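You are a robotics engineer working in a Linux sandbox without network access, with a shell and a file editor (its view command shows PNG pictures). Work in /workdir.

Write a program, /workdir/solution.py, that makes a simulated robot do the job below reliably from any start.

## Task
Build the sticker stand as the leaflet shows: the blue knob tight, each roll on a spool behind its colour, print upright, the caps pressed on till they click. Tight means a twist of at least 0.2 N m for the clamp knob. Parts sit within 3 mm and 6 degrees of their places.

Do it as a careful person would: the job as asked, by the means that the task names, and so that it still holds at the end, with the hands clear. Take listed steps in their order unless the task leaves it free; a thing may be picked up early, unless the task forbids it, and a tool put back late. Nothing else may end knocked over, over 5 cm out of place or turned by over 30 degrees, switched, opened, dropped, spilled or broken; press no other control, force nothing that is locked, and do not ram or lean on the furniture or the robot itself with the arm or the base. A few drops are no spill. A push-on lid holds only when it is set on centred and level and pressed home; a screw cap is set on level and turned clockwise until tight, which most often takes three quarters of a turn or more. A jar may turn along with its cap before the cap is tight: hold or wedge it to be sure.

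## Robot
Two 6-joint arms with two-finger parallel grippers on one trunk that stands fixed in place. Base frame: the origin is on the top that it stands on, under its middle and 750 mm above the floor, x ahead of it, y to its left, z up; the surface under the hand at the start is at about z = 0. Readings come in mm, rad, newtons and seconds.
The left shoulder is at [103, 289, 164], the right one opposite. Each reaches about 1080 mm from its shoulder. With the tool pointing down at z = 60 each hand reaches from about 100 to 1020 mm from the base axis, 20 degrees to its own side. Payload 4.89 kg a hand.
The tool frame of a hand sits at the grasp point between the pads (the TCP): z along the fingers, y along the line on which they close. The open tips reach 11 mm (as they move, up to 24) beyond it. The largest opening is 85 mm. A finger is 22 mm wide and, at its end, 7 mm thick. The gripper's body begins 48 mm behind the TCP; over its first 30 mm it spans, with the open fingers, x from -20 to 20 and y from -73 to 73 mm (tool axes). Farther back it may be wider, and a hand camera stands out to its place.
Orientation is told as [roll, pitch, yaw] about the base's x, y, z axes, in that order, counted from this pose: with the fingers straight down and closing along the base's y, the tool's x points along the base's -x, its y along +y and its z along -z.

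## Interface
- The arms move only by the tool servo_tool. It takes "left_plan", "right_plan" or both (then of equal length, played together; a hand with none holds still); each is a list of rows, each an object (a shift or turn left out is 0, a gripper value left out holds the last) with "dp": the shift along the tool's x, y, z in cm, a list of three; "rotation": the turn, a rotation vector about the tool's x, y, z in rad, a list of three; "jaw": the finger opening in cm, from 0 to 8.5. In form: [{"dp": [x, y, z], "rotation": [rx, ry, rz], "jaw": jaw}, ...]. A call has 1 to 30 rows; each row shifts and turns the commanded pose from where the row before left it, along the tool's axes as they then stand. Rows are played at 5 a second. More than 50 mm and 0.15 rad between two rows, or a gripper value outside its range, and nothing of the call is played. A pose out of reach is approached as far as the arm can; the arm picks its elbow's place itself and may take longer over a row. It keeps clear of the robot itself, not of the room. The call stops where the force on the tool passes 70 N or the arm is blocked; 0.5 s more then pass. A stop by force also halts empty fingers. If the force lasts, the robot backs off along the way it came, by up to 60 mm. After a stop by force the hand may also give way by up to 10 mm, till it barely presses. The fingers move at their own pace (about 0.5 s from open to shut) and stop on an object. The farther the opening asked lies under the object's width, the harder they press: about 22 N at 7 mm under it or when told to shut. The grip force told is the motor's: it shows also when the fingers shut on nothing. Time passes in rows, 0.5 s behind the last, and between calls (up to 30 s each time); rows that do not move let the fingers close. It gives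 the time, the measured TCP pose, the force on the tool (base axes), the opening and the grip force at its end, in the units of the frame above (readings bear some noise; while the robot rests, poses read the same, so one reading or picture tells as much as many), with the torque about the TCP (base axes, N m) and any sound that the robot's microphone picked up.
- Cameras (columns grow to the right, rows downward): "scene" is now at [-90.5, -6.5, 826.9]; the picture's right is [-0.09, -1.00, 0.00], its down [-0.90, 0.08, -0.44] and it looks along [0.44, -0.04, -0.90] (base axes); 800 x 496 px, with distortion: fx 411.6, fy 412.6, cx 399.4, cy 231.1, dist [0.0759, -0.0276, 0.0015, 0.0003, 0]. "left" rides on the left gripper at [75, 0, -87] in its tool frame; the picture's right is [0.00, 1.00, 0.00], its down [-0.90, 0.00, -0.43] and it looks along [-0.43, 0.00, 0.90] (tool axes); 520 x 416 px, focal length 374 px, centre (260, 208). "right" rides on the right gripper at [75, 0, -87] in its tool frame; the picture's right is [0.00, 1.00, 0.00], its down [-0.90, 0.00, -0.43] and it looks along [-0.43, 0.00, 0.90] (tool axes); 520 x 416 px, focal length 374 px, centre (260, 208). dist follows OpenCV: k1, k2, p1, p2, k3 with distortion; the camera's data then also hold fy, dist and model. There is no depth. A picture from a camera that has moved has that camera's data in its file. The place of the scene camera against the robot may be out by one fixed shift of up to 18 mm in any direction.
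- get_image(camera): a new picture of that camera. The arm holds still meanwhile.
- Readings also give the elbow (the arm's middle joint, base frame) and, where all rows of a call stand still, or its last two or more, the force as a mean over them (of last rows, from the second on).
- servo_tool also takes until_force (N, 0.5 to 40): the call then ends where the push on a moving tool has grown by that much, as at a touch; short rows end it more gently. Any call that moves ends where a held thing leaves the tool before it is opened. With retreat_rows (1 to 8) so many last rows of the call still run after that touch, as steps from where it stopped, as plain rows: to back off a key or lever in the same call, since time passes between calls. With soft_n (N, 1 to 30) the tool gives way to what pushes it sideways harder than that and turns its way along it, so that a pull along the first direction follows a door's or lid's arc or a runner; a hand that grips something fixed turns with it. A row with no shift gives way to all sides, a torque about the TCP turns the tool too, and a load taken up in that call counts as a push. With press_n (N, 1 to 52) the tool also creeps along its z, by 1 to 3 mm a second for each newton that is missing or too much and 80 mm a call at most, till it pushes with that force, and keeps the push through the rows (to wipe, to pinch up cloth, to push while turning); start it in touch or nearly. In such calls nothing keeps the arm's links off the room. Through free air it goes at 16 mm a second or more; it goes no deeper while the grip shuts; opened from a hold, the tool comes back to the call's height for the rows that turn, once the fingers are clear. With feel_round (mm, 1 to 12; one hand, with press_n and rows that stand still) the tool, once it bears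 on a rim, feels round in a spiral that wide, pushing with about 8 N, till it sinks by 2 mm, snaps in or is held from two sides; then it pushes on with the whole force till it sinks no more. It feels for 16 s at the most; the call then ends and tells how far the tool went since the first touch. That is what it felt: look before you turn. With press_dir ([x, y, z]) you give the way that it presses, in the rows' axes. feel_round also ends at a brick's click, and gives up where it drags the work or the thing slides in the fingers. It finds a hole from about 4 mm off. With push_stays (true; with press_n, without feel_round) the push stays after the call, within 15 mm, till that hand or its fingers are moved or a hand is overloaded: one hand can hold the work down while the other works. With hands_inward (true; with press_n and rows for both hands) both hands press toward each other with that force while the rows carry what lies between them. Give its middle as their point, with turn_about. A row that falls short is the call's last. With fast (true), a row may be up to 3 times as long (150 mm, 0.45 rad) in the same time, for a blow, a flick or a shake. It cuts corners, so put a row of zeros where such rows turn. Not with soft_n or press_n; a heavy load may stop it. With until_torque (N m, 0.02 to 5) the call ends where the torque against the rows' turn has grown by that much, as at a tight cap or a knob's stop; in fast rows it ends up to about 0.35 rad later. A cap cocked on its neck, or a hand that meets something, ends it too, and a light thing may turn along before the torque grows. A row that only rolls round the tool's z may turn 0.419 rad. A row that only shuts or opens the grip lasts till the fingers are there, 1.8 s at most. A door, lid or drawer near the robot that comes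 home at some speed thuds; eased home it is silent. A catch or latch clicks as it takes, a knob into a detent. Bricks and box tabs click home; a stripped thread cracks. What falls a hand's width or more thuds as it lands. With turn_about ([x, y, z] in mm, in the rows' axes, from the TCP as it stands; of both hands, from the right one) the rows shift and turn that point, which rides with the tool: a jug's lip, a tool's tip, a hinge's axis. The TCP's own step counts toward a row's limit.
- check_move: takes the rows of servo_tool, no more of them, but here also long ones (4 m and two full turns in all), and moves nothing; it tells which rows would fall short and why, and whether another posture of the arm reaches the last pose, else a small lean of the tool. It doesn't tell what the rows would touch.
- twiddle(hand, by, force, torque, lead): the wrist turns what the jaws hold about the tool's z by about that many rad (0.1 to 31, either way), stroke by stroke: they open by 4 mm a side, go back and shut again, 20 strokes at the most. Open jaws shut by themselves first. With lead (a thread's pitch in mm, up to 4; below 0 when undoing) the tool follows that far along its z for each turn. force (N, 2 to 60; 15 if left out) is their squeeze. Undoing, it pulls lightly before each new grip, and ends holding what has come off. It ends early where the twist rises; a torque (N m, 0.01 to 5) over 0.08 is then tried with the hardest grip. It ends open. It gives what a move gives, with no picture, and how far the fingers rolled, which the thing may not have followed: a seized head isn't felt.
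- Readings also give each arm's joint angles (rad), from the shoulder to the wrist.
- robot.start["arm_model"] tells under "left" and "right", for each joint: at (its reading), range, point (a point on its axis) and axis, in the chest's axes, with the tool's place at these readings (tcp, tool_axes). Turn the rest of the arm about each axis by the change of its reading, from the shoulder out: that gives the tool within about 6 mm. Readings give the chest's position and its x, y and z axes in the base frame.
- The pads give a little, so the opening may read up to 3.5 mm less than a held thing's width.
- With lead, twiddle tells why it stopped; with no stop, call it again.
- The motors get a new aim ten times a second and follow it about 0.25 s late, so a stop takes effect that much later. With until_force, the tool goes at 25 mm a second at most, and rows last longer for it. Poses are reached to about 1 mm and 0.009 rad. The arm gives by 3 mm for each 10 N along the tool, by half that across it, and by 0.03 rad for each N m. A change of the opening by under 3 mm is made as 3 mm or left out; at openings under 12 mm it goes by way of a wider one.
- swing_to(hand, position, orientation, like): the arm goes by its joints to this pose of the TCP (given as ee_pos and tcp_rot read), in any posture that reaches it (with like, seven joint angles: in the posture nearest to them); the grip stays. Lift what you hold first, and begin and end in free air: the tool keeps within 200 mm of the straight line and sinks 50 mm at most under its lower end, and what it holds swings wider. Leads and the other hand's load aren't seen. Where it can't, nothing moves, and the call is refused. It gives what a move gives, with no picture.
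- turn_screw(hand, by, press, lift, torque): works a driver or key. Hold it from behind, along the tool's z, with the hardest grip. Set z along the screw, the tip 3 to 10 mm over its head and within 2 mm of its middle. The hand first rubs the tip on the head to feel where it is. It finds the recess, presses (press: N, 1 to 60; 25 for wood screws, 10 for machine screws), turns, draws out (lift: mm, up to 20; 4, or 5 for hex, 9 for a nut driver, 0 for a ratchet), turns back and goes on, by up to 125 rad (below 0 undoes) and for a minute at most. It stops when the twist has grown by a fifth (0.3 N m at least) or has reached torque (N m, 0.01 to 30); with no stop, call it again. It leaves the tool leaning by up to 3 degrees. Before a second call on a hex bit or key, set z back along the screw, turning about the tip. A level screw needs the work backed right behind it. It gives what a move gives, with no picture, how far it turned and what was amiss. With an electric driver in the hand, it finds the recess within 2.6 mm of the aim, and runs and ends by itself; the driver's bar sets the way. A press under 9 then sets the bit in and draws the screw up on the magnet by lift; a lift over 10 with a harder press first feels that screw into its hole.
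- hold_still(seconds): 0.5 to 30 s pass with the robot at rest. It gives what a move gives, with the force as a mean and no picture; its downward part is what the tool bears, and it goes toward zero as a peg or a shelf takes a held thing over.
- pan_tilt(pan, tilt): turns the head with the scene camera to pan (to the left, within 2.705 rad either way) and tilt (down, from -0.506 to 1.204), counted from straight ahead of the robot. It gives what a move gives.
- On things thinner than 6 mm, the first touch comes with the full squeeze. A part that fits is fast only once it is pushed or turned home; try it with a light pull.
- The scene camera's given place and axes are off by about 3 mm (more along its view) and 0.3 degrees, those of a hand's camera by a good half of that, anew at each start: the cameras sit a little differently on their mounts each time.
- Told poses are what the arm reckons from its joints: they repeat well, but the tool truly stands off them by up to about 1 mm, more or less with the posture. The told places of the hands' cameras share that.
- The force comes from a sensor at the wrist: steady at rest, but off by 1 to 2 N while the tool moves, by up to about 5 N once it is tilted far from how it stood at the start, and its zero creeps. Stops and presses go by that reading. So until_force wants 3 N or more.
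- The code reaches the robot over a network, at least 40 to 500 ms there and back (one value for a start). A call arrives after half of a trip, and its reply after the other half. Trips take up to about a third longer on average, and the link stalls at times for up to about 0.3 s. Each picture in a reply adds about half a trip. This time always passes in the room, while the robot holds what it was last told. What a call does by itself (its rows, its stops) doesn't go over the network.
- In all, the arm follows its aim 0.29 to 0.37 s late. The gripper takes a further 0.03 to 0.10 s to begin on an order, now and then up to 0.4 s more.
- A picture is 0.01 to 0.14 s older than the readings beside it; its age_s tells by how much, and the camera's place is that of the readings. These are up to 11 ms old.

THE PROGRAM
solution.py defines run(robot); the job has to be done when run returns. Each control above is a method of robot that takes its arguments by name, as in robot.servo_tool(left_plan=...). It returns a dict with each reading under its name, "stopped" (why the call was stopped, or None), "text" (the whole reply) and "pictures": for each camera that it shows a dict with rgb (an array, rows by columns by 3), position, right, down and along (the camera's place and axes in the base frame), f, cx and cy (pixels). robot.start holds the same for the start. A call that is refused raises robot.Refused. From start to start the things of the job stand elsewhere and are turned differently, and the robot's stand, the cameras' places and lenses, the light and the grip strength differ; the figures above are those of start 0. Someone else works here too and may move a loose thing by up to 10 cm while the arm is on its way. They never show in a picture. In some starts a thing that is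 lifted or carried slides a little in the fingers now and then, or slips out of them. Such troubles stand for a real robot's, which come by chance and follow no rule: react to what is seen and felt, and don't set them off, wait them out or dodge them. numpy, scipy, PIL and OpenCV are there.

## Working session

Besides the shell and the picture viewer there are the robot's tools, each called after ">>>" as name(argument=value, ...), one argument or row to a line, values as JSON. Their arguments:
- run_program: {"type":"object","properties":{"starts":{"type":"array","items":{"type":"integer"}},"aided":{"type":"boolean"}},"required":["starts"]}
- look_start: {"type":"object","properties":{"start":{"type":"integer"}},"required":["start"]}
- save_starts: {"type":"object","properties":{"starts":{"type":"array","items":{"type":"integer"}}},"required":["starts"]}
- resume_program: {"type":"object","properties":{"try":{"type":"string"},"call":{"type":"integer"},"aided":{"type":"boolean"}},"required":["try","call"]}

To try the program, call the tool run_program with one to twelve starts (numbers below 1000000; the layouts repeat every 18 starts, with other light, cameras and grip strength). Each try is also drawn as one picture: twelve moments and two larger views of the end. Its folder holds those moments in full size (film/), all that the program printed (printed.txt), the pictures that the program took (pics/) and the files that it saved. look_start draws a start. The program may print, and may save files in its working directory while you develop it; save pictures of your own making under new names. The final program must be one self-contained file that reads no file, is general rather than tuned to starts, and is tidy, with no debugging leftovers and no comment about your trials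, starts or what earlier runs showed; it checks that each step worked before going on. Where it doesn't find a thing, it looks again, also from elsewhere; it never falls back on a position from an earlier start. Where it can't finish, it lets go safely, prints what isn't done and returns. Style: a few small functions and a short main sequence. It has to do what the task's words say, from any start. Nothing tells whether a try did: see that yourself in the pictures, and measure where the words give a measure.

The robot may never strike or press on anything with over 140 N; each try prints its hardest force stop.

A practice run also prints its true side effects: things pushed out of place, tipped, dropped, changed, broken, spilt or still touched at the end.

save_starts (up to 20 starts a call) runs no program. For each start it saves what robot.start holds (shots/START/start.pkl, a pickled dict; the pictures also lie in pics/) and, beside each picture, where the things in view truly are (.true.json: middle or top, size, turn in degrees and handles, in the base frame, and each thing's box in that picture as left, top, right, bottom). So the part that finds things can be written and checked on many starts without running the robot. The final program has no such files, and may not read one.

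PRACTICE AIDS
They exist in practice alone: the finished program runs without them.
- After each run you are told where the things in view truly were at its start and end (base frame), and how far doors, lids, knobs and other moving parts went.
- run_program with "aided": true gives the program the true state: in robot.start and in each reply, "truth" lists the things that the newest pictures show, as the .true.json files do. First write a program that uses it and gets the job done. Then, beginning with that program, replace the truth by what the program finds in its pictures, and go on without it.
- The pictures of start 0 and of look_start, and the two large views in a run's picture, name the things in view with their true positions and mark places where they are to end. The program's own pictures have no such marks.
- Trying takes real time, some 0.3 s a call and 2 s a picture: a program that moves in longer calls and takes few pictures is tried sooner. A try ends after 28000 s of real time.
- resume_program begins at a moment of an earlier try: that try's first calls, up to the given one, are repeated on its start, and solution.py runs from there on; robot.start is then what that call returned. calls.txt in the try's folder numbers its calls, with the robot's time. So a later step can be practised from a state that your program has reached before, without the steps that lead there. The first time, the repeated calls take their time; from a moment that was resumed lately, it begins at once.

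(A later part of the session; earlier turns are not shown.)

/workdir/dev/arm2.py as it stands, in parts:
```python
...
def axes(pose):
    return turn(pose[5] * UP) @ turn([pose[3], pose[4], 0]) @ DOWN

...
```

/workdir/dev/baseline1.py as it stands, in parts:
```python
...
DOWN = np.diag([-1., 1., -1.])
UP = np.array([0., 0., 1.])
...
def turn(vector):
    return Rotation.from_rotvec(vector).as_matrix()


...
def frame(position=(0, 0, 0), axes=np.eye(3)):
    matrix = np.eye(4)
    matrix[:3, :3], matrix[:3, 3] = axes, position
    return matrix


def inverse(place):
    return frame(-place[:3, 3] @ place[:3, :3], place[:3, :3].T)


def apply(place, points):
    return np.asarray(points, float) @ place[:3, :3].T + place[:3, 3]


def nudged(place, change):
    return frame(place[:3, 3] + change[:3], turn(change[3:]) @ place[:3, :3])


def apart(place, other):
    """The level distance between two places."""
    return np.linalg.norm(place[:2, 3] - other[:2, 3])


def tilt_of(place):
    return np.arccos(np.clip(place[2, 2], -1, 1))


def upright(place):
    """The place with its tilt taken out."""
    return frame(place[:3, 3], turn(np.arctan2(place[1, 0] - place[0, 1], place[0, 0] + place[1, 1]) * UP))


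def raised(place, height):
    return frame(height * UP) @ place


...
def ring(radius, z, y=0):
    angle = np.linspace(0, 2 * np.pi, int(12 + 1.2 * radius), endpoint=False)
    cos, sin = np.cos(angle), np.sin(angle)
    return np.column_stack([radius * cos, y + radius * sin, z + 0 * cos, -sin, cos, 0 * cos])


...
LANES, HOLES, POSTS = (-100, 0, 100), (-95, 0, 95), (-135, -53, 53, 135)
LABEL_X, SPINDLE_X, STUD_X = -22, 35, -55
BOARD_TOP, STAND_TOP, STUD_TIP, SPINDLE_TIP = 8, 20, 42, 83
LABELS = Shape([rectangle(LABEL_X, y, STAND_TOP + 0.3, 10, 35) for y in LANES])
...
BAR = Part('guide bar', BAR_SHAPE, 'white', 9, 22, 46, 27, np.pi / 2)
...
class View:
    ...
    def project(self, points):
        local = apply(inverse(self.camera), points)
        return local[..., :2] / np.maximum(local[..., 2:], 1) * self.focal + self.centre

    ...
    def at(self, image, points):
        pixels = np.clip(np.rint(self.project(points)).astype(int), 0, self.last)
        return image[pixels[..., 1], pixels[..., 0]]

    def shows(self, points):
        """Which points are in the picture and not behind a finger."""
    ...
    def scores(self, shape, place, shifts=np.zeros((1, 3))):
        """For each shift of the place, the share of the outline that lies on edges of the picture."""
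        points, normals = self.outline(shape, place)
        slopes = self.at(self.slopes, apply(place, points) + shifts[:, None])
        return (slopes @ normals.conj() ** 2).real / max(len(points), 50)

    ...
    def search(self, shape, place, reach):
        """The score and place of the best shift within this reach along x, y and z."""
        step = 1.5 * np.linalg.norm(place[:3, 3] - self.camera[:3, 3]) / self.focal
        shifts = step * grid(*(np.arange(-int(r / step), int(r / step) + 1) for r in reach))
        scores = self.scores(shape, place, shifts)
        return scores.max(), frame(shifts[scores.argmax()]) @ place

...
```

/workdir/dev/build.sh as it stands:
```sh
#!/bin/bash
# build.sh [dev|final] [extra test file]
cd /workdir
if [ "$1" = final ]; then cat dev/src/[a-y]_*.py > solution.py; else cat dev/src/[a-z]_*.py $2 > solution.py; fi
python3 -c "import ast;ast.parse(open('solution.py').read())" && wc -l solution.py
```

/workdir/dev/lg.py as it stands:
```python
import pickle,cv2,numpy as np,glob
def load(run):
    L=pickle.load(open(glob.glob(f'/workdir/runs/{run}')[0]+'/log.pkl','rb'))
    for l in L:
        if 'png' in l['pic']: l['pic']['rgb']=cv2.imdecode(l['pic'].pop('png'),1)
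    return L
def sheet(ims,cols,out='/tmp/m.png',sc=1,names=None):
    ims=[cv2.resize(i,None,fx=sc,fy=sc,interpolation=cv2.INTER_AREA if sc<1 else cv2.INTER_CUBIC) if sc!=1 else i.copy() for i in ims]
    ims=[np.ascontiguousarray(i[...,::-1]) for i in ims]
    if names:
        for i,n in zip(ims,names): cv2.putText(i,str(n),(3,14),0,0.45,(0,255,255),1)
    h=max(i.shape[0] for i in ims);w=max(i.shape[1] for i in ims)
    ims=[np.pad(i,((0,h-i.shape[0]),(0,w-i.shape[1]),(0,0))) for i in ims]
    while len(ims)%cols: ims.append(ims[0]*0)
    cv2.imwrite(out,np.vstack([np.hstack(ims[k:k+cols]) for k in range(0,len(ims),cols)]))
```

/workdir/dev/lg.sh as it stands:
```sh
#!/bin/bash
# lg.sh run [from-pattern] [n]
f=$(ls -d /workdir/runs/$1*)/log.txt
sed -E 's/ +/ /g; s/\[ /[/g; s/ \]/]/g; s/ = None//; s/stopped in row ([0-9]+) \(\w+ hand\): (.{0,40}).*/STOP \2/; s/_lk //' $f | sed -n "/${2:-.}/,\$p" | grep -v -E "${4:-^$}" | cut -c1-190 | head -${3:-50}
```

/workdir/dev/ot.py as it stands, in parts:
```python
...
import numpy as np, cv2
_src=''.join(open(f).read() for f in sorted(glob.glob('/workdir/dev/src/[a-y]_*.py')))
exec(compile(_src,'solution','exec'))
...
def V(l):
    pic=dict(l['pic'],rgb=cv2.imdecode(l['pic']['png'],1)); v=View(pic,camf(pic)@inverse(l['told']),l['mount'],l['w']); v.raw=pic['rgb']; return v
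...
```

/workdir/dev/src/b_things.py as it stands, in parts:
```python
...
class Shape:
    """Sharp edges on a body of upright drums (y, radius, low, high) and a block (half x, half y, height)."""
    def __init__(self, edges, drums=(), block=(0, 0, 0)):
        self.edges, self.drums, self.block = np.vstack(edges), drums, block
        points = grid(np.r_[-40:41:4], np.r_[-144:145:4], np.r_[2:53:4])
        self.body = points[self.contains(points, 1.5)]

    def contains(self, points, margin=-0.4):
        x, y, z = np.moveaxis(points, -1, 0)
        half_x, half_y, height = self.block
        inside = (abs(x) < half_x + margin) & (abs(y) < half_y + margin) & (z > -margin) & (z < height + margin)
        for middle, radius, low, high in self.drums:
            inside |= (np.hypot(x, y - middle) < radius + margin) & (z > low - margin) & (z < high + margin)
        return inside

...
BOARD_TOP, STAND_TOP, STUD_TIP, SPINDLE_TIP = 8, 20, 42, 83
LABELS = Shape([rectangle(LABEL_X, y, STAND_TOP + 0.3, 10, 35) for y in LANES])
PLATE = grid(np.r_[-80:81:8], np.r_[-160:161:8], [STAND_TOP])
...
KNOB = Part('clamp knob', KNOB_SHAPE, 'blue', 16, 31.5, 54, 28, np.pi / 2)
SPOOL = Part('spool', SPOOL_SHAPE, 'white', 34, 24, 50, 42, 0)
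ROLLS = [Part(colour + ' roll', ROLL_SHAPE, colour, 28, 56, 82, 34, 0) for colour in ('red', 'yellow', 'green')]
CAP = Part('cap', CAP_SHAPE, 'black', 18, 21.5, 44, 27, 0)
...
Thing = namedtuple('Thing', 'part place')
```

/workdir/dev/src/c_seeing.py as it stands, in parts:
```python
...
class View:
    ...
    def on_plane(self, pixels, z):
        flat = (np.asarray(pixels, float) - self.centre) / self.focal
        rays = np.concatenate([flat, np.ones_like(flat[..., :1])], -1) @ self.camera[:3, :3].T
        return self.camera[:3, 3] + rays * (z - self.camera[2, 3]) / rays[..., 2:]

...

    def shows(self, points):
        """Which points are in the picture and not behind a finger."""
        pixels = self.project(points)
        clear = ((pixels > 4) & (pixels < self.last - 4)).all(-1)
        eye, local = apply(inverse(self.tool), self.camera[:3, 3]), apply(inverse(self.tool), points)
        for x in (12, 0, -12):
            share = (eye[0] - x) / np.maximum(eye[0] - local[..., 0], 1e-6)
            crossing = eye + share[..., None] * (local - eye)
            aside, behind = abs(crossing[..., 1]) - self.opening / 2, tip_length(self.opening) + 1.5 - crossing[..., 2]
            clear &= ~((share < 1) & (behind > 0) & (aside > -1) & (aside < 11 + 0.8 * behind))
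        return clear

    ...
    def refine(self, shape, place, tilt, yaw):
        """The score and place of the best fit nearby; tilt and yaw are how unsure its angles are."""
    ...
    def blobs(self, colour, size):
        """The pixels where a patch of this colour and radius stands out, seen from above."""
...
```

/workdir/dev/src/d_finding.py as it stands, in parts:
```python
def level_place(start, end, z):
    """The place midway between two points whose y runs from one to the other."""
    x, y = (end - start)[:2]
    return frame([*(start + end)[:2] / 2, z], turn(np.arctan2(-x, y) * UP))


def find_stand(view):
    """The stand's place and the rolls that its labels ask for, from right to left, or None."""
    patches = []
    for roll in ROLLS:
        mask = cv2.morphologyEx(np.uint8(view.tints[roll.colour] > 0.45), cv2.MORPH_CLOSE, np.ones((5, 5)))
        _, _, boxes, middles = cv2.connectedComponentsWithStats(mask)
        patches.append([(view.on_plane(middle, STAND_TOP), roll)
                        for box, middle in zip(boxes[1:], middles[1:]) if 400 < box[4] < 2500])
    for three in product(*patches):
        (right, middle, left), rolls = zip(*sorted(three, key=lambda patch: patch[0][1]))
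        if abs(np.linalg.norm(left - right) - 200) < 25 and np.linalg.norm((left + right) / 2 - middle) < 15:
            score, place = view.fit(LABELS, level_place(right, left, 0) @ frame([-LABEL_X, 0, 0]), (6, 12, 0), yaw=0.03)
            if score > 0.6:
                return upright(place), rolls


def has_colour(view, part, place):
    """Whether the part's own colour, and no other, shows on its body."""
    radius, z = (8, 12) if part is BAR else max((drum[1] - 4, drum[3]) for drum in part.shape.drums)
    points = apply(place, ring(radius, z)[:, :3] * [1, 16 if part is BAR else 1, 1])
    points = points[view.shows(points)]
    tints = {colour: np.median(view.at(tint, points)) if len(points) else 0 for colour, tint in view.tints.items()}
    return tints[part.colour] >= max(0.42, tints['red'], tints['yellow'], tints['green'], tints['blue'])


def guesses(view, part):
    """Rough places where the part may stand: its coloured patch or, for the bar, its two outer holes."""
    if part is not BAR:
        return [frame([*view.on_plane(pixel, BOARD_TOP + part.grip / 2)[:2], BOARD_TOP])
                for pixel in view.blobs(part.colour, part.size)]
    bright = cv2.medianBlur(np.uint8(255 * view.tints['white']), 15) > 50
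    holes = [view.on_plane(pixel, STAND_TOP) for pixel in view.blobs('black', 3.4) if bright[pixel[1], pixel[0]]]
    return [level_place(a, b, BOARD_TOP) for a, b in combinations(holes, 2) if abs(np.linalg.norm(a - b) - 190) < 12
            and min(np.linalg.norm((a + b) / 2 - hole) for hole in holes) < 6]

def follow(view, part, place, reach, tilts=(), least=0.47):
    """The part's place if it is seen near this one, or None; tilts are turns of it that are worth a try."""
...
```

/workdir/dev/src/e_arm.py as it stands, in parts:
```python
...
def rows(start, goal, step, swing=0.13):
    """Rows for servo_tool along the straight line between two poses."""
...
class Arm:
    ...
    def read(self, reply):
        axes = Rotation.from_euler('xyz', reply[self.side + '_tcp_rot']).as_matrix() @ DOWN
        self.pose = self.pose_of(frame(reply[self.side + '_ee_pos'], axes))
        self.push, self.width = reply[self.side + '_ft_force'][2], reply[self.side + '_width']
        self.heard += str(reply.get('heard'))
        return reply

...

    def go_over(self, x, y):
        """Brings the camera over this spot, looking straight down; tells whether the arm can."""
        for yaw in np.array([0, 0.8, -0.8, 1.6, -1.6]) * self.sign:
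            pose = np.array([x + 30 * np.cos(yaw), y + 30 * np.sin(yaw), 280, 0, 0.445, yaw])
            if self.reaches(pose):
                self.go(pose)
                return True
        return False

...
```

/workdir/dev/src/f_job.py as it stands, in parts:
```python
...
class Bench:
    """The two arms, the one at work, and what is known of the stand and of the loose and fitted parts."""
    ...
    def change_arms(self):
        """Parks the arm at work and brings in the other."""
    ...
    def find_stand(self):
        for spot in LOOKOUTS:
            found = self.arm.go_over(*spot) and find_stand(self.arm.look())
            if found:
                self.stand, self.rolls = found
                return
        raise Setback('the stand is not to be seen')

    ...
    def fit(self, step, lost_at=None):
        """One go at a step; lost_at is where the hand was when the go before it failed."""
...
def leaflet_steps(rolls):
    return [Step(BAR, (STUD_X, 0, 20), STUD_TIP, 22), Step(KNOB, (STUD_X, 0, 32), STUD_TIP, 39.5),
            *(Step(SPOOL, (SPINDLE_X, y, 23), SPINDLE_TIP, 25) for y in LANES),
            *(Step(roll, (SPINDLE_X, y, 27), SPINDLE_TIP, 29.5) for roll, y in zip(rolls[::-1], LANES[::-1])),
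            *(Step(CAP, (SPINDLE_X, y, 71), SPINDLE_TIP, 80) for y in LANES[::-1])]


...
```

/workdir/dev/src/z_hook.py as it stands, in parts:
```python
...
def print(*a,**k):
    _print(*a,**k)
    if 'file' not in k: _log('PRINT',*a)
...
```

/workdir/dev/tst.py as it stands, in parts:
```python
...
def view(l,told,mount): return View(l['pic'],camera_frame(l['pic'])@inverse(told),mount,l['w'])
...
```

View /tmp/m.png

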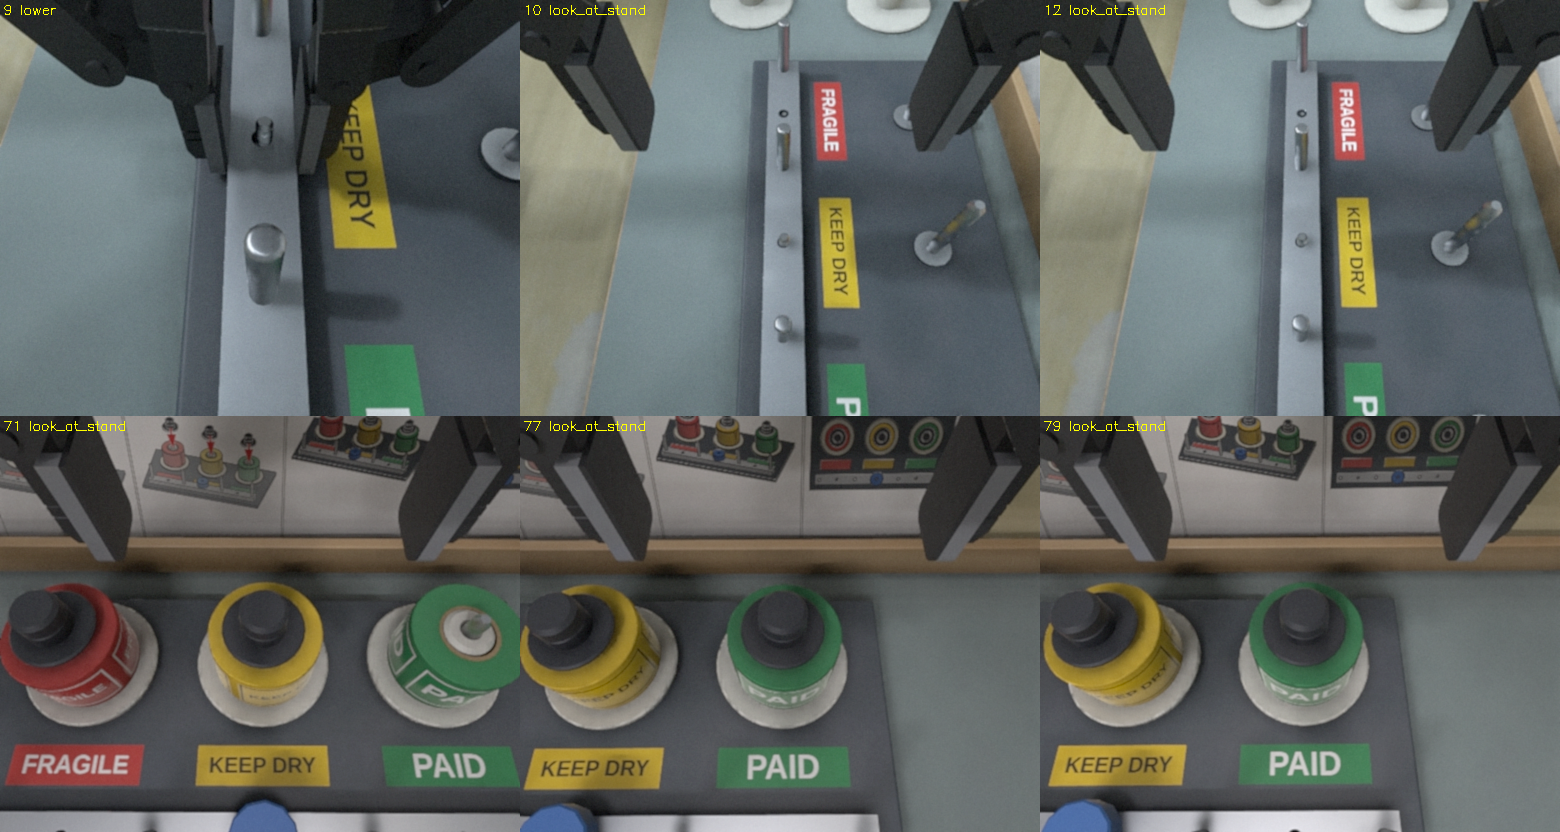

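```bash
cd /workdir; cat > /tmp/t.py <<'EOF'
def _test(robot):
    import re,collections
    b=Bench(robot); why=collections.OrderedDict()
    for _ in range(2):
        b.change_arms(); arm=b.arm
        def code(*goals):
            plan=[row for s,g in zip([arm.aim,*goals],goals) for row in rows(s,g,150,0.7)]
            t=robot.check_move(**{arm.side+'_plan':plan})['text']
            if 'every row' in t: return '.'
            m=re.search(r'row \d+: ([^;.()]*)',t); k=re.sub(r'[\d.]+','#',m.group(1) if m else t)[:90]
            if k not in why: why[k]=(chr(97+len(why)),t)
            return why[k][0]
        for z in (35,160):
            print(arm.side,'z',z,'y from +480 to -540 step 60')
            for x in (420,360,300,240,180,120):
                print(x,' '.join(code(np.array([x,y,160,0,0,0.]),np.array([x,y,z,0,0,0.])) for y in range(480,-541,-60)))
    for k,(c,t) in why.items(): print(c,t[:420])
EOF
dev/build.sh dev /tmp/t.py
```

```text
950 solution.py
```

>>> run_program(
  starts=[105],
  aided=true,
)

```text
start 105: the program ran to its end; ended at 119 s after 446 calls; force stops 0; side effects: none; picture: runs/022_start105/film.png
truly, at the start (base frame, mm): roll spool middle [360.0, 150.0, 32.0], turned -90.0 degrees; red sticker roll middle [370.0, -436.0, 28.0], turned -2.0 degrees; roll spool middle [235.0, 155.0, 32.0], turned -90.0 degrees; yellow sticker roll middle [285.0, -325.0, 28.0], turned -90.0 degrees; roll spool middle [300.0, 260.0, 32.0], turned -90.0 degrees; green sticker roll middle [380.0, -325.0, 28.0], turned -90.0 degrees; guide bar middle [188.0, -90.0, 34.0], turned -90.0 degrees; spindle cap middle [200.0, -325.0, 19.0], turned -90.0 degrees; spindle cap middle [289.0, -414.0, 19.0], turned 52.0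 degrees; clamp knob middle [194.0, 237.0, 17.0], turned -4.0 degrees
truly, at the end (base frame, mm): roll spool middle [360.0, 150.0, 32.0], turned -90.0 degrees; red sticker roll middle [370.0, -436.0, 28.0], turned -2.0 degrees; roll spool middle [235.0, 155.0, 32.0], turned -90.0 degrees; yellow sticker roll middle [285.0, -325.0, 28.0], turned -90.0 degrees; roll spool middle [300.0, 260.0, 32.0], turned -90.0 degrees; green sticker roll middle [380.0, -325.0, 28.0], turned -90.0 degrees; guide bar middle [188.0, -90.0, 34.0], turned -90.0 degrees; spindle cap middle [200.0, -325.0, 19.0], turned -90.0 degrees; spindle cap middle [205.0, -400.0, 19.0], turned -90.0 degrees; spindle cap middle [289.0, -414.0, 19.0], turned 52.0 degrees; clamp knob middle [194.0, 237.0, 17.0], turned -4.0 degrees; sticker stand base middle [320.0, -90.0, 45.0], turned -90.0 degrees; sticker kit board middle [295.0, -90.0, 19.0], turned -90.0 degrees; leaflet middle [545.0, -90.0, 133.0], turned -90.0 degrees
right z 35 y from +480 to -540 step 60
420 a a . . . . . . . . . . . . . . . .
360 a . . . . . . . . . . . . . . . . .
300 a . . . . . . . . . . . . . . b . .
240 b . . . . . . . . . . . . b b b b b
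180 b c c . . . . . . . . . b b b b b b
120 c c c c c . . . . . . . b b b b b b
right z 160 y from +480 to -540 step 60
420 a a . . . . . . . . . . . . . . . .
360 a . . . . . . . . . . . . . . . . .
300 a . . . . . . . . . . . . . . . . .
240 b . . . . . . . . . . . . . . b b .
180 b c . . . . . . . . . . . b b b b b
120 c c c c c . . . . . . . . b b b b b
left z 35 y from +480 to -540 step 60
420 . . . . . . . . . . . . . . . a a a
360 . . . . . . . . . . . . . . . . a a
300 . b . . . . . . . . . . . . . . a a
240 b b b b . . . . . . . . . . . . b a
180 b b b b b . . . . . . . . . c c b b
120 b b b b b . . . . . . . c c c c c b
left z 160 y from +480 to -540 step 60
420 . . . . . . . . . . . . . . . a a a
360 . . . . . . . . . . . . . . . . a a
300 . . . . . . . . . . . . . . . . a a
240 b b . . . . . . . . . . . . . . b a
180 b b b b . . . . . . . . . . . c b b
120 b b b b . . . . . . . . . c c c c b
a right hand would fall short: row 4, 5 (row 4: joint 3 at its end (1 is at the shoulder); short by 96.0 mm and 0.07 rad; no clear posture reaches the last pose from here; it does with the tool turned by [0.524, 0.0, 0.0] rad about the base axes)
b right hand would fall short: row 4 (row 4: the arm would meet the robot's body; short by 4.0 mm and 0.0 rad; no clear posture reaches the last pose from here; it does with the tool turned by [-0.192, 0.192, 0.0] rad about the base axes)
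c right hand would fall short: row 4, 5 (row 4: the arm would meet the other arm; short by 12.0 mm and 0.017 rad; no clear posture reaches the last pose from here)
```

```bash
cd /workdir; dev/lg.sh 021_start103 "FIT red roll" 48 "unreach|jaw 85" | cut -c1-210; grep -il "slipped\|left the tool" runs/*/log.txt runs/*/printed.txt
```

```text
== FIT red roll (35, 100, 27) None
[416.8] l go [315.99 -325.36 280. 0. 0.45 0.] -> [315.3 -325.8 279.8 0. 0.44 -0.] f [-0.6, 0.5, 0.9] w 85.0 
look 49 survey
 survey [285.99 -325.36] yello[285 -325 11] green[378 -324 11] cap[200 -325 10] cap[279 -415 7] cap[204 -400 8]
[420.4] l go [284.53 -324.64 135. 0. -0. 0.] -> [283.4 -324.9 135.2 -0. -0. 0.] f [-0.4, 0.2, -0.1] w 85.0 
look 50 pick
 follow yellow roll OK [284.95 -324.96 8.55] tilt 0.0 yaw 0.0 d [0.43 -0.32 -2.78] score 0.94
[422.1] l go [284.95 -324.96 135. -0. 0. 0.] -> [285. -325. 135.1 -0. -0.01 0.] f [-0.7, -0.1, -0.3] w 85.0 
[423.6] l jaw 82 -> [285.3 -325. 135.1 -0. -0. 0.] f [-0.3, -0.1, -0.2] w 81.9 
[427.9] l probe [284.95 -324.96 42.55 -0. 0. 0.] ('step', 10) = False -> [285.2 -325.4 42.6 -0. -0. 0.] f [-0.4, 0.2, 0.0] w 81.9 
look 51 pick
 follow yellow roll OK [284.92 -325.21 8.39] tilt 0.0 yaw 0.0 d [-0.03 -0.25 -0.16] score 0.92
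[429.9] l jaw 0 -> [285.2 -325.4 43. -0. -0. 0.] f [-0.6, 0.4, 0.1] w 56.2 
[431.4] l go [284.95 -324.96 130.55 -0. 0. 0.] 25 = RAISED -> [285.1 -325.5 130.2 -0. 0. 0.] f [-0.6, 0.2, -0.6] w 0.0 STOP the held thing left the tool; the comman
== FIT yellow roll (35, 0, 27) RAISED
PRINT yellow roll: it slipped out of the fingers
[432.9] l jaw 82 -> [285.1 -325.3 130.2 0. 0. 0.] f [-0.4, 0.1, -0.1] w 82.3 
[433.7] l go [285.11 -325.5 135. -0. 0. 0.] -> [285. -325.1 134.8 0. 0. 0.] f [-0.3, 0.4, -0.2] w 82.3 
[437.6] l go [300. 0. 280. 0. 0.45 0.] -> [299.5 0.2 279.8 -0. 0.44 0.] f [-0.9, 0.1, 0.9] w 85.0 
look 52 find_stand
[439.4] l go [354.25 -88.96 150. 0. 0. 0.] -> [354.3 -88.4 150.2 0. 0. 0.] f [-0.1, 0.5, 0.2] w 85.0 
look 53 look_at_stand
 stand [319.49 -90.03 0.37] tilt 0.0 yaw 0.1 score 0.87
 follow yellow roll LOST [356.75 -85.81 28.6] tilt 4.5 yaw 0.2 d [2.26 4.14 -2.76] score 0.16
[441.8] l go [315.1 -325.5 280. 0. 0.45 0.] -> [314.6 -325.1 279.4 0. 0.44 -0.] f [0.0, 0.1, 1.0] w 85.0 
look 54 survey
 survey [285.1 -325.5] yello[284 -325 11] green[379 -325 9] cap[200 -325 10] cap[204 -400 8] cap[279 -415 6]
[447.0] l go [283.92 -324.7 135. 0. 0. 0.] -> [282.8 -324.1 136.2 -0. 0. -0.] f [-0.2, 0.2, -0.4] w 85.0 
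look 55 pick
 follow yellow roll OK [284.13 -324.63 8.99] tilt 0.0 yaw 0.0 d [0.22 0.07 -2.24] score 0.95
[448.5] l go [284.13 -324.63 135. 0. 0. 0.] -> [284. -324.2 134.9 -0. 0. -0.] f [0.1, 0.4, -0.4] w 85.0 
[449.4] l jaw 82 -> [284. -324.2 134.9 -0. 0. -0.] f [-0.1, 0.2, -0.4] w 82.3 
[453.7] l probe [284.13 -324.63 42.99 0. 0. 0.] ('step', 10) = False -> [284. -324.5 43. -0. 0. -0.] f [-0.3, 0.1, -0.2] w 82.3 
look 56 pick
 follow yellow roll OK [284.34 -324.88 8.37] tilt 0.0 yaw 0.0 d [0.21 -0.26 -0.62] score 0.91
[455.5] l jaw 0 -> [283.9 -324.4 43.4 -0. 0. 0.] f [-0.2, 0.5, 0.7] w 56.2 
[457.0] l go [284.13 -324.63 130.4 0. 0. 0.] 25 -> [283.4 -324.6 131.1 -0. 0. 0.] f [-0.1, 0.0, -1.5] w 56.2 
[459.6] l go [354.05 -89.95 130.4 -0. 0. 0.] 25 -> [353.8 -90. 129.9 -0. 0. 0.] f [-0.1, 0.6, -0.8] w 56.2 
[460.5] l go [354.05 -89.95 124.4 -0. 0. 0.] 15 -> [353.9 -89.7 124.8 -0. 0. 0.] f [-0.1, 0.1, -0.8] w 56.2 
look 57 look_at_stand
 stand [319.5 -90.14 1.57] tilt 0.0 yaw 0.1 score 0.90
 follow yellow roll OK [354.29 -89.83 89.78] tilt 0.0 yaw 0.1 d [0.21 0.02 0.26] score 0.87
[461.9] l go [353.84 -90.07 122.35 -0. 0. 0.] -> [353.9 -89.9 122. -0. 0. 0.] f [-0.2, 0.3, -1.0] w 56.2 
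[465.8] l probe [353.86 -90.02 59.59 -0. 0. 0.] ('step', np.float64(4.176865316339396)) = True -> [353.6 -90.1 62. -0. 0. 0.] f [-0.1, 0.4, 0.4] w 56.2 STOP the force on the tool changed by 
look 58 lower
 follow yellow roll OK [353.94 -90.07 27.62] tilt 0.0 yaw 0.1 d [-0.25 -0.04 0.28] score 0.77
[467.5] l jaw 82 -> [353.6 -90.1 62. -0. 0. 0.] f [-0.3, 0.5, 0.0] w 81.9 
[468.5] l go [354. -89.99 135. -0. 0. 0.] -> [353.5 -90.2 135.1 -0. 0. 0.] f [-0.5, 0.1, -0.4] w 81.9 
runs/013_start25/log.txt
runs/021_start103/log.txt
runs/010_start12/printed.txt
runs/010_start2/printed.txt
runs/021_start103/printed.txt
```

```bash
cd /workdir/dev; cat > t11.py <<'EOF'
from ot import *
import re
def entries(run):
    d=glob.glob(f'/workdir/runs/{run}')[0]; L=pickle.load(open(d+'/log.pkl','rb')); out=[]; cur=None
    for line in open(d+'/log.txt'):
        m=re.match(r'look (\d+) (.*)',line)
        if m: cur=int(m.group(1))
        m=re.match(r'\s+follow (.*?) (OK|LOST) \[(.*?)\] tilt (\S+) yaw (\S+).*score (\S+)',line)
        if m: out.append((L[cur],m.group(1),m.group(2),np.array(m.group(3).split(),float),float(m.group(4)),float(m.group(5)),float(m.group(6))))
    return out
def unwrap(v,place):
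    eye=apply(inverse(place),v.camera[:3,3]); a0=np.arctan2(eye[1],eye[0])
    a=a0+np.arange(-36,36.1,.33)/28; z=np.arange(40,0,-.33)
    P=np.stack([28*np.cos(a)[None]+0*z[:,None],28*np.sin(a)[None]+0*z[:,None],z[:,None]+0*a[None]],-1)
    uv=v.project(apply(place,P)).astype(np.float32)
    return cv2.remap(v.raw,uv[...,0],uv[...,1],cv2.INTER_CUBIC)
if __name__=='__main__':
    rowsim=[]
    for run in ('021_start101','021_start102','021_start104'):
        E=[e for e in entries(run) if 'roll' in e[1] and e[2]=='OK']
        for c in ('red','yellow','green'):
            ims=[unwrap(V(e[0]),frame(e[3])) for e in E if c in e[1]][:5]
            rowsim.append(np.hstack([np.pad((255*(i/255.)**.7).astype(np.uint8),((2,2),(2,2),(0,0))) for i in ims]))
    cv2.imwrite('/tmp/m.png',np.vstack(rowsim)[...,::-1])
EOF
python3 t11.py
```

```text
(no output)
```

View /tmp/m.png

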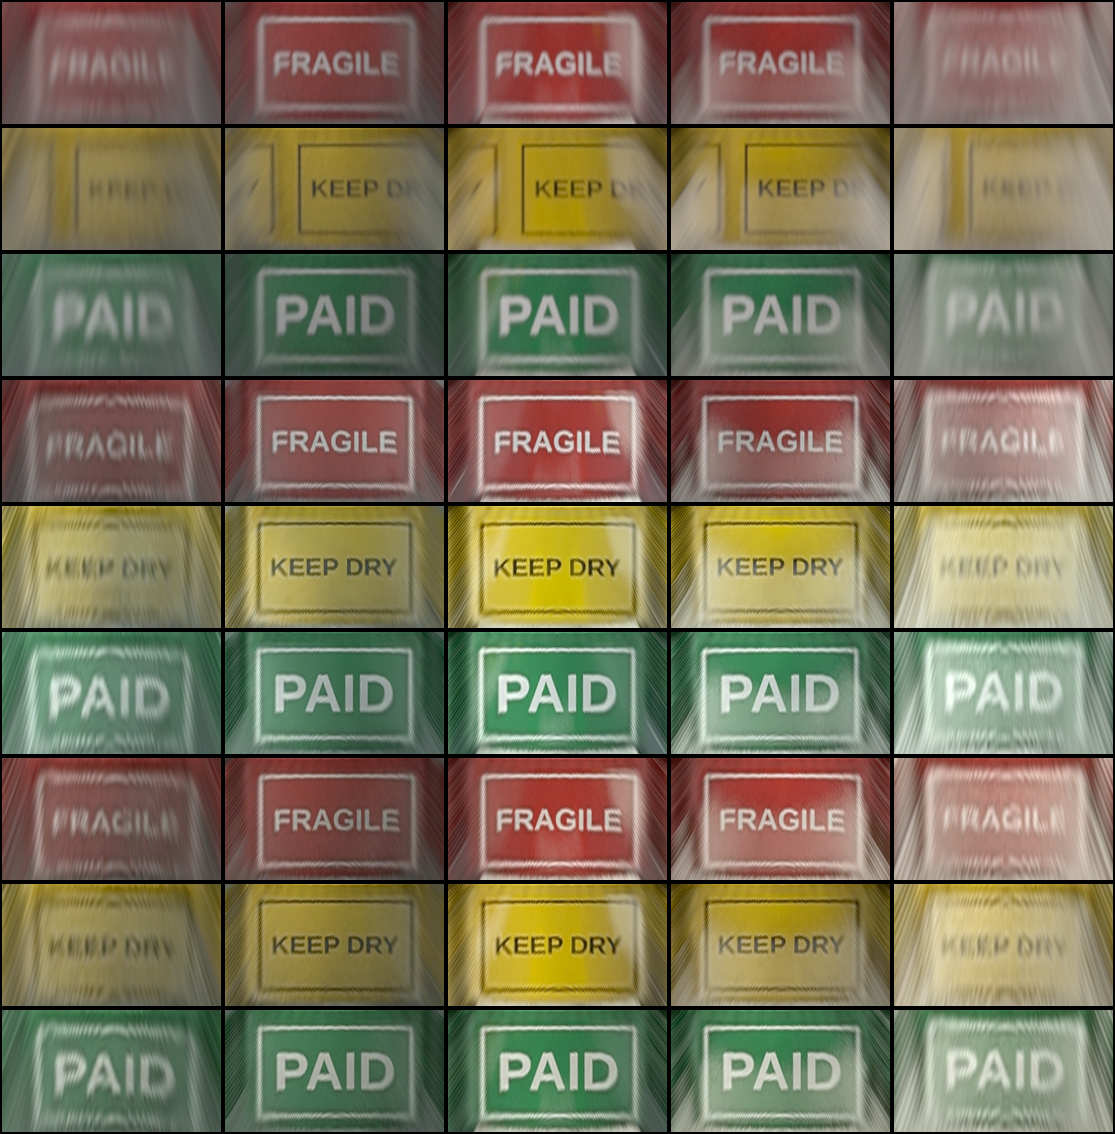

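```bash
cd /workdir/dev; cat > t12.py <<'EOF'
from t11 import *
PANEL=2*np.pi*28/3
def ink(view,points):
    px=view.project(points).astype(np.float32)
    grey=cv2.remap(view.rgb.sum(2),px[...,0],px[...,1],cv2.INTER_LINEAR)
    return grey-cv2.GaussianBlur(grey,(0,0),5)
def words(view,stand,y):
    along,up=np.meshgrid(np.arange(0,2*PANEL,0.5)%PANEL-PANEL/2,np.arange(10,-10,-0.5))
    return [ink(view,apply(stand,np.dstack([LABEL_X+np.clip(up/s,-8,8),y-np.clip(along/s,-32,32),STAND_TOP+0*up]))) for s in np.geomspace(0.7,1.25,20)]
def strip(view,place):
    eye=apply(inverse(place),view.camera[:3,3])
    a,z=np.meshgrid(np.arctan2(eye[1],eye[0])+np.arange(-24,24,0.5)/28,np.arange(28,12,-0.5))
    return ink(view,apply(place,np.dstack([28*np.cos(a),28*np.sin(a),z])))
def match(W,s):
    m=[cv2.matchTemplate(w,s,cv2.TM_CCOEFF_NORMED).max() for w in W]; return max(m),int(np.argmax(m))
for run in ('021_start101','021_start102','021_start103','021_start104','018_start28','018_start41'):
    L=pickle.load(open(glob.glob(f'/workdir/runs/{run}')[0]+'/log.pkl','rb')); v0=V(L[1]); stand,rolls=find_stand(v0)
    E=[e for e in entries(run) if 'roll' in e[1] and e[2]=='OK']
    for r,y in zip(rolls,LANES):
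        W=words(v0,stand,y); out=[]
        for e in [e for e in E if r.colour in e[1]][:5]:
            s=strip(V(e[0]),frame(e[3])); a,i=match(W,s); b,_=match(W,s[::-1,::-1].copy()); out.append(f'{a:.2f}/{b:.2f}({i})')
        print(run[4:],r.colour[:3],*out)
EOF
python3 t12.py
cat > t13.py <<'EOF'
from t11 import *
res=collections.defaultdict(list)
def tints(view,part,place):
    radius, z = (8, 12) if part is BAR else max((drum[1] - 4, drum[3]) for drum in part.shape.drums)
    points = apply(place, ring(radius, z)[:, :3] * [1, 16 if part is BAR else 1, 1]); points = points[view.shows(points)]
    t={c: np.median(view.at(tint, points)) if len(points) else 0 for c, tint in view.tints.items()}
    return t[part.colour],max(t[c] for c in ('red','yellow','green','blue') if c!=part.colour)
for run in ('021_start100','021_start101','021_start102','021_start103','021_start104','021_start105','018_start28','018_start41'):
    d=glob.glob(f'/workdir/runs/{run}')[0]; L=pickle.load(open(d+'/log.pkl','rb')); stand,rolls=find_stand(V(L[1])); steps=leaflet_steps(rolls)
    lines=open(d+'/log.txt').read().split('\n'); k=0; last=None
    for line in lines:
        m=re.match(r'look (\d+) (.*)',line)
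        if m: last=int(m.group(1))
        if line.startswith('== FIT') and (line.endswith('None') or 'look_at_stand' in L[last]['tag'] and abs(L[last]['pose'][2]-150)<3 and (run,k) in (('021_start100',0),('021_start101',10))):
            v=V(L[last]); st=upright(v.fit(LABELS,stand,(8,8,3),yaw=0.02)[1])
            for j,s in enumerate(steps):
                seat=st@frame(s.seat)
                if j<k or apart(seat,v.tool)>110 or (j>k and apart(seat,v.tool)>5 and s.part.name[-4:]!=steps[k].part.name[-4:]): continue
                p=follow(v,s.part,raised(seat,4),(3,3,10),least=-1)
                res[s.part.name[-4:],j==k].append((v.scores(s.part.shape,p)[0],*tints(v,s.part,p),apart(p,seat),(p-seat)[2,3],np.degrees(tilt_of(p))))
            k+=1
            if k==11 or run.endswith('100'): break
for key in sorted(res):
    a=np.array(res[key]); print(key,len(a),'score,own,other,apart,dz,tilt  min',a.min(0),'max',a.max(0))
EOF
python3 t13.py
```

```text
start101 gre 0.75/0.43(12) 0.92/0.43(12) 0.91/0.43(12) 0.90/0.43(12) 0.75/0.41(12)
start101 yel 0.41/0.35(1) 0.63/0.35(2) 0.59/0.31(2) 0.62/0.33(2) 0.35/0.27(1)
start101 red 0.63/0.42(2) 0.84/0.43(1) 0.84/0.42(2) 0.85/0.42(1) 0.63/0.40(1)
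start102 gre 0.76/0.39(12) 0.84/0.38(12) 0.84/0.38(12) 0.83/0.39(12) 0.78/0.39(12)
start102 yel 0.66/0.50(1) 0.76/0.48(2) 0.74/0.44(2) 0.72/0.42(1) 0.66/0.45(1)
start102 red 0.68/0.43(2) 0.78/0.42(1) 0.77/0.41(1) 0.75/0.40(1) 0.64/0.41(1)
start103 gre 0.74/0.39(12) 0.90/0.40(12) 0.90/0.41(12) 0.89/0.41(12) 0.75/0.40(12)
start103 yel 0.60/0.41(1) 0.82/0.46(1) 0.57/0.39(1) 0.81/0.48(2) 0.79/0.42(2)
start103 red 0.63/0.41(2) 0.86/0.45(2) 0.84/0.46(2) 0.83/0.44(1) 0.63/0.40(1)
start104 gre 0.79/0.43(13) 0.92/0.44(12) 0.92/0.44(12) 0.91/0.44(12) 0.80/0.44(12)
start104 yel 0.65/0.38(2) 0.84/0.45(2) 0.81/0.41(2) 0.82/0.41(2) 0.67/0.41(2)
start104 red 0.68/0.42(2) 0.84/0.42(1) 0.86/0.41(1) 0.85/0.41(1) 0.69/0.40(1)
start28 gre 0.80/0.41(13) 0.91/0.42(12) 0.92/0.43(12) 0.91/0.42(12) 0.80/0.44(12)
start28 yel 0.40/0.34(1) 0.56/0.30(1) 0.56/0.31(1) 0.55/0.30(1) 0.41/0.31(1)
start28 red 0.71/0.41(2) 0.89/0.41(1) 0.85/0.41(1) 0.86/0.40(1) 0.71/0.41(1)
start41 gre 0.76/0.44(12) 0.88/0.42(12) 0.89/0.42(12) 0.87/0.42(12) 0.75/0.42(12)
start41 yel 0.61/0.41(2) 0.80/0.46(1) 0.77/0.42(2) 0.74/0.39(1) 0.57/0.42(1)
start41 red 0.65/0.43(2) 0.84/0.45(1) 0.83/0.43(1) 0.83/0.45(1) 0.63/0.41(1)
(' bar', True) 8 score,own,other,apart,dz,tilt  min [ 0.7   0.35  0.    0.11 -0.83  0.  ] max [0.82 0.61 0.13 1.31 3.66 1.9 ]
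('cap', False) 51 score,own,other,apart,dz,tilt  min [ 0.11  0.    0.    1.46 -9.25  0.  ] max [ 0.58  0.29  1.    8.01 15.65  6.21]
('cap', True) 18 score,own,other,apart,dz,tilt  min [ 0.46  0.85  0.01  0.09 -1.39  0.  ] max [0.69 1.   0.2  0.52 0.52 0.  ]
('knob', False) 8 score,own,other,apart,dz,tilt  min [  0.13   0.     0.     2.7  -11.21   0.  ] max [ 0.26  0.13  0.05  8.72 10.27  0.  ]
('knob', True) 7 score,own,other,apart,dz,tilt  min [ 0.81  0.73  0.    0.25 -0.65  0.  ] max [0.88 0.93 0.   0.87 2.28 0.  ]
('pool', False) 14 score,own,other,apart,dz,tilt  min [0.02 0.   0.01 0.75 4.02 0.  ] max [ 0.1   0.06  0.16  4.57 16.95  2.63]
('pool', True) 21 score,own,other,apart,dz,tilt  min [ 0.63  0.57  0.02  0.19 -0.46  0.  ] max [0.73 0.96 0.09 0.65 0.28 0.  ]
('roll', False) 33 score,own,other,apart,dz,tilt  min [ 0.13  0.    0.    1.47 -7.43  0.  ] max [ 0.22  0.1   0.09  7.5  14.52  7.73]
('roll', True) 18 score,own,other,apart,dz,tilt  min [0.78 0.92 0.   0.25 0.21 0.  ] max [0.88 1.   0.26 1.55 1.18 0.  ]
```

```bash
cd /workdir; cp -r dev/src dev/old/src_021; python3 - <<'EOF'
import re
def sub(path, old, new):
    p='/workdir/dev/src/'+path; s=open(p).read(); assert s.count(old)==1,(path,old,s.count(old)); open(p,'w').write(s.replace(old,new))

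# ---- seeing
sub('c_seeing.py','''    def shows(self, points):''','''    def ink(self, points):
        """The fine light and dark pattern on a sheet of points."""
        grey = cv2.remap(self.rgb.sum(2), np.float32(self.project(points)), None, cv2.INTER_LINEAR)
        return grey - cv2.GaussianBlur(grey, (0, 0), 5)

    def shows(self, points):''')

open('/workdir/dev/src/d_finding.py','w').write('''def level_place(start, end, z):
    """The place midway between two points whose y runs from one to the other."""
    x, y = (end - start)[:2]
    return frame([*(start + end)[:2] / 2, z], turn(np.arctan2(-x, y) * UP))


def find_stand(view):
    """The stand's place and the rolls that its labels ask for, from right to left, or None."""
    patches = []
    for roll in ROLLS:
        mask = cv2.morphologyEx(np.uint8(view.tints[roll.colour] > 0.45), cv2.MORPH_CLOSE, np.ones((5, 5)))
        _, _, boxes, middles = cv2.connectedComponentsWithStats(mask)
        patches.append([(view.on_plane(middle, STAND_TOP), roll)
                        for box, middle in zip(boxes[1:], middles[1:]) if 400 < box[4] < 2500])
    for three in product(*patches):
        (right, middle, left), rolls = zip(*sorted(three, key=lambda patch: patch[0][1]))
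        if abs(np.linalg.norm(left - right) - 200) < 25 and np.linalg.norm((left + right) / 2 - middle) < 15:
            score, place = view.fit(LABELS, level_place(right, left, 0) @ frame([-LABEL_X, 0, 0]), (6, 12, 0), yaw=0.03)
            if score > 0.6:
                return upright(place), rolls


def label_words(view, stand, lane):
    """The word on a label in several sizes, each repeated as it is round a roll."""
    along, up = np.meshgrid(np.arange(0, 2 * PRINT_PITCH, 0.5) % PRINT_PITCH - PRINT_PITCH / 2, np.arange(10, -10, -0.5))
    sheets = [np.dstack([LABEL_X + np.clip(up / size, -8, 8), lane - np.clip(along / size, -32, 32), STAND_TOP + 0 * up])
              for size in np.geomspace(0.7, 1.25, 20)]
    return [view.ink(apply(stand, sheet)) for sheet in sheets]


def by_its_print(view, place, words):
    """A roll's place with z toward the top of its print; where that cannot be read, toward its upper end."""
    def match(trial):
        eye = apply(inverse(trial), view.camera[:3, 3])
        angle, z = np.meshgrid(np.arctan2(eye[1], eye[0]) + np.arange(-24, 24, 0.5) / 28, np.arange(28, 12, -0.5))
        side = view.ink(apply(trial, np.dstack([28 * np.cos(angle), 28 * np.sin(angle), z])))
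        return max(cv2.matchTemplate(word, side, cv2.TM_CCOEFF_NORMED).max() for word in words) + 0.06 * trial[2, 2]

    return max(place, place @ frame([0, 0, 40], DOWN), key=match)


def has_colour(view, part, place):
    """Whether the part's own colour, and no other, shows on its body."""
    radius, z = (8, 12) if part is BAR else max((drum[1] - 4, drum[3]) for drum in part.shape.drums)
    points = apply(place, ring(radius, z)[:, :3] * [1, 16 if part is BAR else 1, 1])
    points = points[view.shows(points)]
    tints = {colour: np.median(view.at(tint, points)) if len(points) else 0 for colour, tint in view.tints.items()}
    least = 0.2 if part.colour == 'white' else 0.42
    return tints[part.colour] >= max(least, tints['red'], tints['yellow'], tints['green'], tints['blue'])


def floor_at(stand, point):
    """The height of the stand, the board or the table under a point."""
    x, y, _ = apply(inverse(stand), point)
    return STAND_TOP if abs(x) < 80 and abs(y) < 160 else BOARD_TOP if abs(x + 25) < 140 and abs(y) < 440 else 0


def resting(view, stand, pixel, part, axes=np.eye(3)):
    """The place of a part with these axes that is seen at this pixel and rests on what is under it."""
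    edges = part.shape.edges[:, :3] @ axes.T
    middle = part.shape.middle @ axes.T
    height = middle[2] - edges[:, 2].min()
    floor = floor_at(stand, view.on_plane(pixel, BOARD_TOP + height))
    return frame(view.on_plane(pixel, floor + height) - middle, axes)


def guesses(view, stand, part):
    """Rough places where the part may stand: its coloured patch or, for the bar, its two outer holes."""
    if part is not BAR:
        return [resting(view, stand, pixel, part) for pixel in view.blobs(part.colour, part.size)]
    bright = cv2.medianBlur(np.uint8(255 * view.tints['white']), 15) > 50
    holes = [view.on_plane(pixel, STAND_TOP) for pixel in view.blobs('black', 3.4) if bright[pixel[1], pixel[0]]]
    return [level_place(a, b, BOARD_TOP) for a, b in combinations(holes, 2) if abs(np.linalg.norm(a - b) - 190) < 12
            and min(np.linalg.norm((a + b) / 2 - hole) for hole in holes) < 6]


def follow(view, part, place, reach, tilts=(), least=0.47):
    """The part's place if it is seen near this one, or None; tilts are turns of it that are worth a try."""
    yaw = 0.05 if part is BAR or tilt_of(place) > 0.3 else 0.002
    trials = [nudged(place, np.r_[0, 0, 0, tilt]) for tilt in (np.zeros(3), *tilts)]
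    score, place = max((view.fit(part.shape, trial, reach, 0.08, yaw) for trial in trials), key=lambda fit: fit[0])
    level_score, level = view.refine(part.shape, upright(place), 1e-6, yaw)
    if tilt_of(place) < 0.03 or tilt_of(place) < 0.3 and level_score > score - 0.04:
        score, place = level_score, level
    return place if score > least + (0.08 if part is BAR else 0) else None


def tilts_about(place):
    """Small turns either way about the x and y axes of a place."""
    return 0.11 * np.vstack([place[:3, :2].T, -place[:3, :2].T])


def likeness(view, part, place):
    """How like the part's silhouette a patch of its colour is near this place, and the place shifted on to that patch."""
    centre = apply(place, part.shape.middle)
    scale = view.focal / np.linalg.norm(centre - view.camera[:3, 3])
    middle, half, slack = view.project(centre), int(scale * (1.5 * part.size + 8)), int(15 * scale)
    mask = np.zeros((2 * half + 1, 2 * half + 1), np.float32)
    for _, radius, low, high in part.shape.drums:
        rim = view.project(apply(place, np.vstack([ring(radius, low), ring(radius, high)])[:, :3]))
        cv2.fillConvexPoly(mask, cv2.convexHull(np.int32(np.rint(rim - middle + half))), 1)
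    patch = cv2.getRectSubPix(view.tints[part.colour], (2 * (half + slack) + 1,) * 2, tuple(middle))
    _, match, _, best = cv2.minMaxLoc(cv2.matchTemplate(patch, mask, cv2.TM_CCOEFF_NORMED))
    start, end = view.on_plane([middle, middle + best - slack], centre[2])
    return match, frame(end - start) @ place


def toppled_guesses(view, stand, part):
    """Places that suit the silhouettes of parts which do not stand on their foot."""
    headings = np.linspace(0, 2 * np.pi, 24, endpoint=False)
    turns = [turn(heading * UP) @ turn([0, tilt, 0]) for tilt in (0.5, 1.05, np.pi / 2, 2.05) for heading in headings]
    for pixel in view.blobs(part.colour, 0.8 * part.size):
        matches = [likeness(view, part, resting(view, stand, pixel, part, axes)) for axes in [*turns, DOWN]]
        yield from (place for match, place in sorted(matches, key=lambda match: -match[0])[:8] if match > 0.6)


def find_parts(view, stand, toppled=()):
    """All standing parts in a picture from above, and the toppled ones of some kinds; at one spot the best fit counts."""
    found = [Thing(BAR, follow(view, BAR, guess, (5, 5, 6), tilts_about(guess))) for guess in guesses(view, stand, BAR)]
    for part in (KNOB, SPOOL, *ROLLS, CAP):
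        found += [Thing(part, follow(view, part, guess, (14, 14, 0))) for guess in guesses(view, stand, part)]
        if part in toppled:
            found += [Thing(part, follow(view, part, guess, (3, 3, 0))) for guess in toppled_guesses(view, stand, part)]
    found = [thing for thing in found if thing.place is not None and has_colour(view, *thing)]
    found.sort(key=lambda thing: -view.scores(thing.part.shape, thing.place)[0])
    return [thing for rank, thing in enumerate(found) if not any(overlap(thing, other) for other in found[:rank])]


def overlap(thing, other):
    """Whether two things lie at one spot."""
    middles = [apply(place, part.shape.middle)[:2] for part, place in (thing, other)]
    return np.linalg.norm(middles[0] - middles[1]) < 22


''')
sub('b_things.py','''        self.body = points[self.contains(points, 1.5)]
''','''        self.body = points[self.contains(points, 1.5)]
        self.middle = UP * (self.edges[:, 2].min() + self.edges[:, 2].max()) / 2
''')
sub('b_things.py','''LABELS = Shape(''','''PRINT_PITCH = 2 * np.pi * 28 / 3
LABELS = Shape(''')

# ---- arm
sub('e_arm.py','''    def go_over(self, x, y):''','''    def go_over(self, x, y, height=280):''')
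sub('e_arm.py','''np.sin(yaw), 280, 0, 0.445, yaw])''','''np.sin(yaw), height, 0, 0.445, yaw])''')
EOF
cat dev/t10.py | head -40
```

```text
from ot import *
C=[l for l in cached() if l['tag'].split()[0] in('survey','top','refind')]
stands={l['run']:true_stand(l) for l in C if l['tag']=='survey' and true_stand(l) is not None}
T=collections.defaultdict(list);F=collections.defaultdict(list);M=collections.defaultdict(list)
t0=time.time(); E=[]
for l in C:
    v=V(l); S=stands[l['run']]
    r=find_stand(v); vis=len(v.outline(LABELS,S)[0])/len(LABELS.edges)
    if r: E.append([*(r[0]-S)[:3,3],np.degrees(r[0][1,0]-S[1,0])]); assert [q.colour for q in r[1]]==['green','yellow','red']
    elif vis>0.9: print('stand missed',l['run'],l['i'],vis)
    for part in (BAR,KNOB,SPOOL,*ROLLS,CAP):
        tr=[t for t in l['truth'] if part_of(t['name']) is part]
        hit=set()
        for p in find(v,part):
            if p[0,3]>S[0,3]+110 and abs(p[1,3]-S[1,3])<230: continue
            d=[np.hypot(*(np.array(t['centre'][:2])-p[:2,3])) for t in tr]
            if d and min(d)<25 and tr[np.argmin(d)]['foot_top_z'][0]>15: continue
            n=len(v.outline(part.shape,p)[0])
            row=(round(float(v.scores(part.shape,p)[0]),2),1,n,l['run'][-2:],l['i'],p[:3,3].round().tolist(),round(np.degrees(tilt_of(p))))
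            if d and min(d)<6: T[part.name].append(row); hit.add(np.argmin(d))
            else: F[part.name].append(row)
        for j,t in enumerate(tr):
            if j not in hit and t['foot_top_z'][0]<15:
                M[part.name].append((len(v.outline(part.shape,true_place(t))[0]),l['run'][-2:],l['i']))
print(len(C),time.time()-t0,'stand',len(E),np.mean(E,0),np.std(E,0),np.abs(E).max(0))
for n in T:
    print(n,'true',len(T[n]),'lowest',[r[:5] for r in sorted(T[n])[:3]],'min tint',sorted(r[1] for r in T[n])[:3],'tilts',sorted(r[-1] for r in T[n])[-6:],'z',np.percentile([r[5][2] for r in T[n]],[0,10,90,100]))
    print('   false',len(F[n]),'highest',sorted(F[n])[-4:])
    print('   missed',sorted(M[n])[-4:])
```

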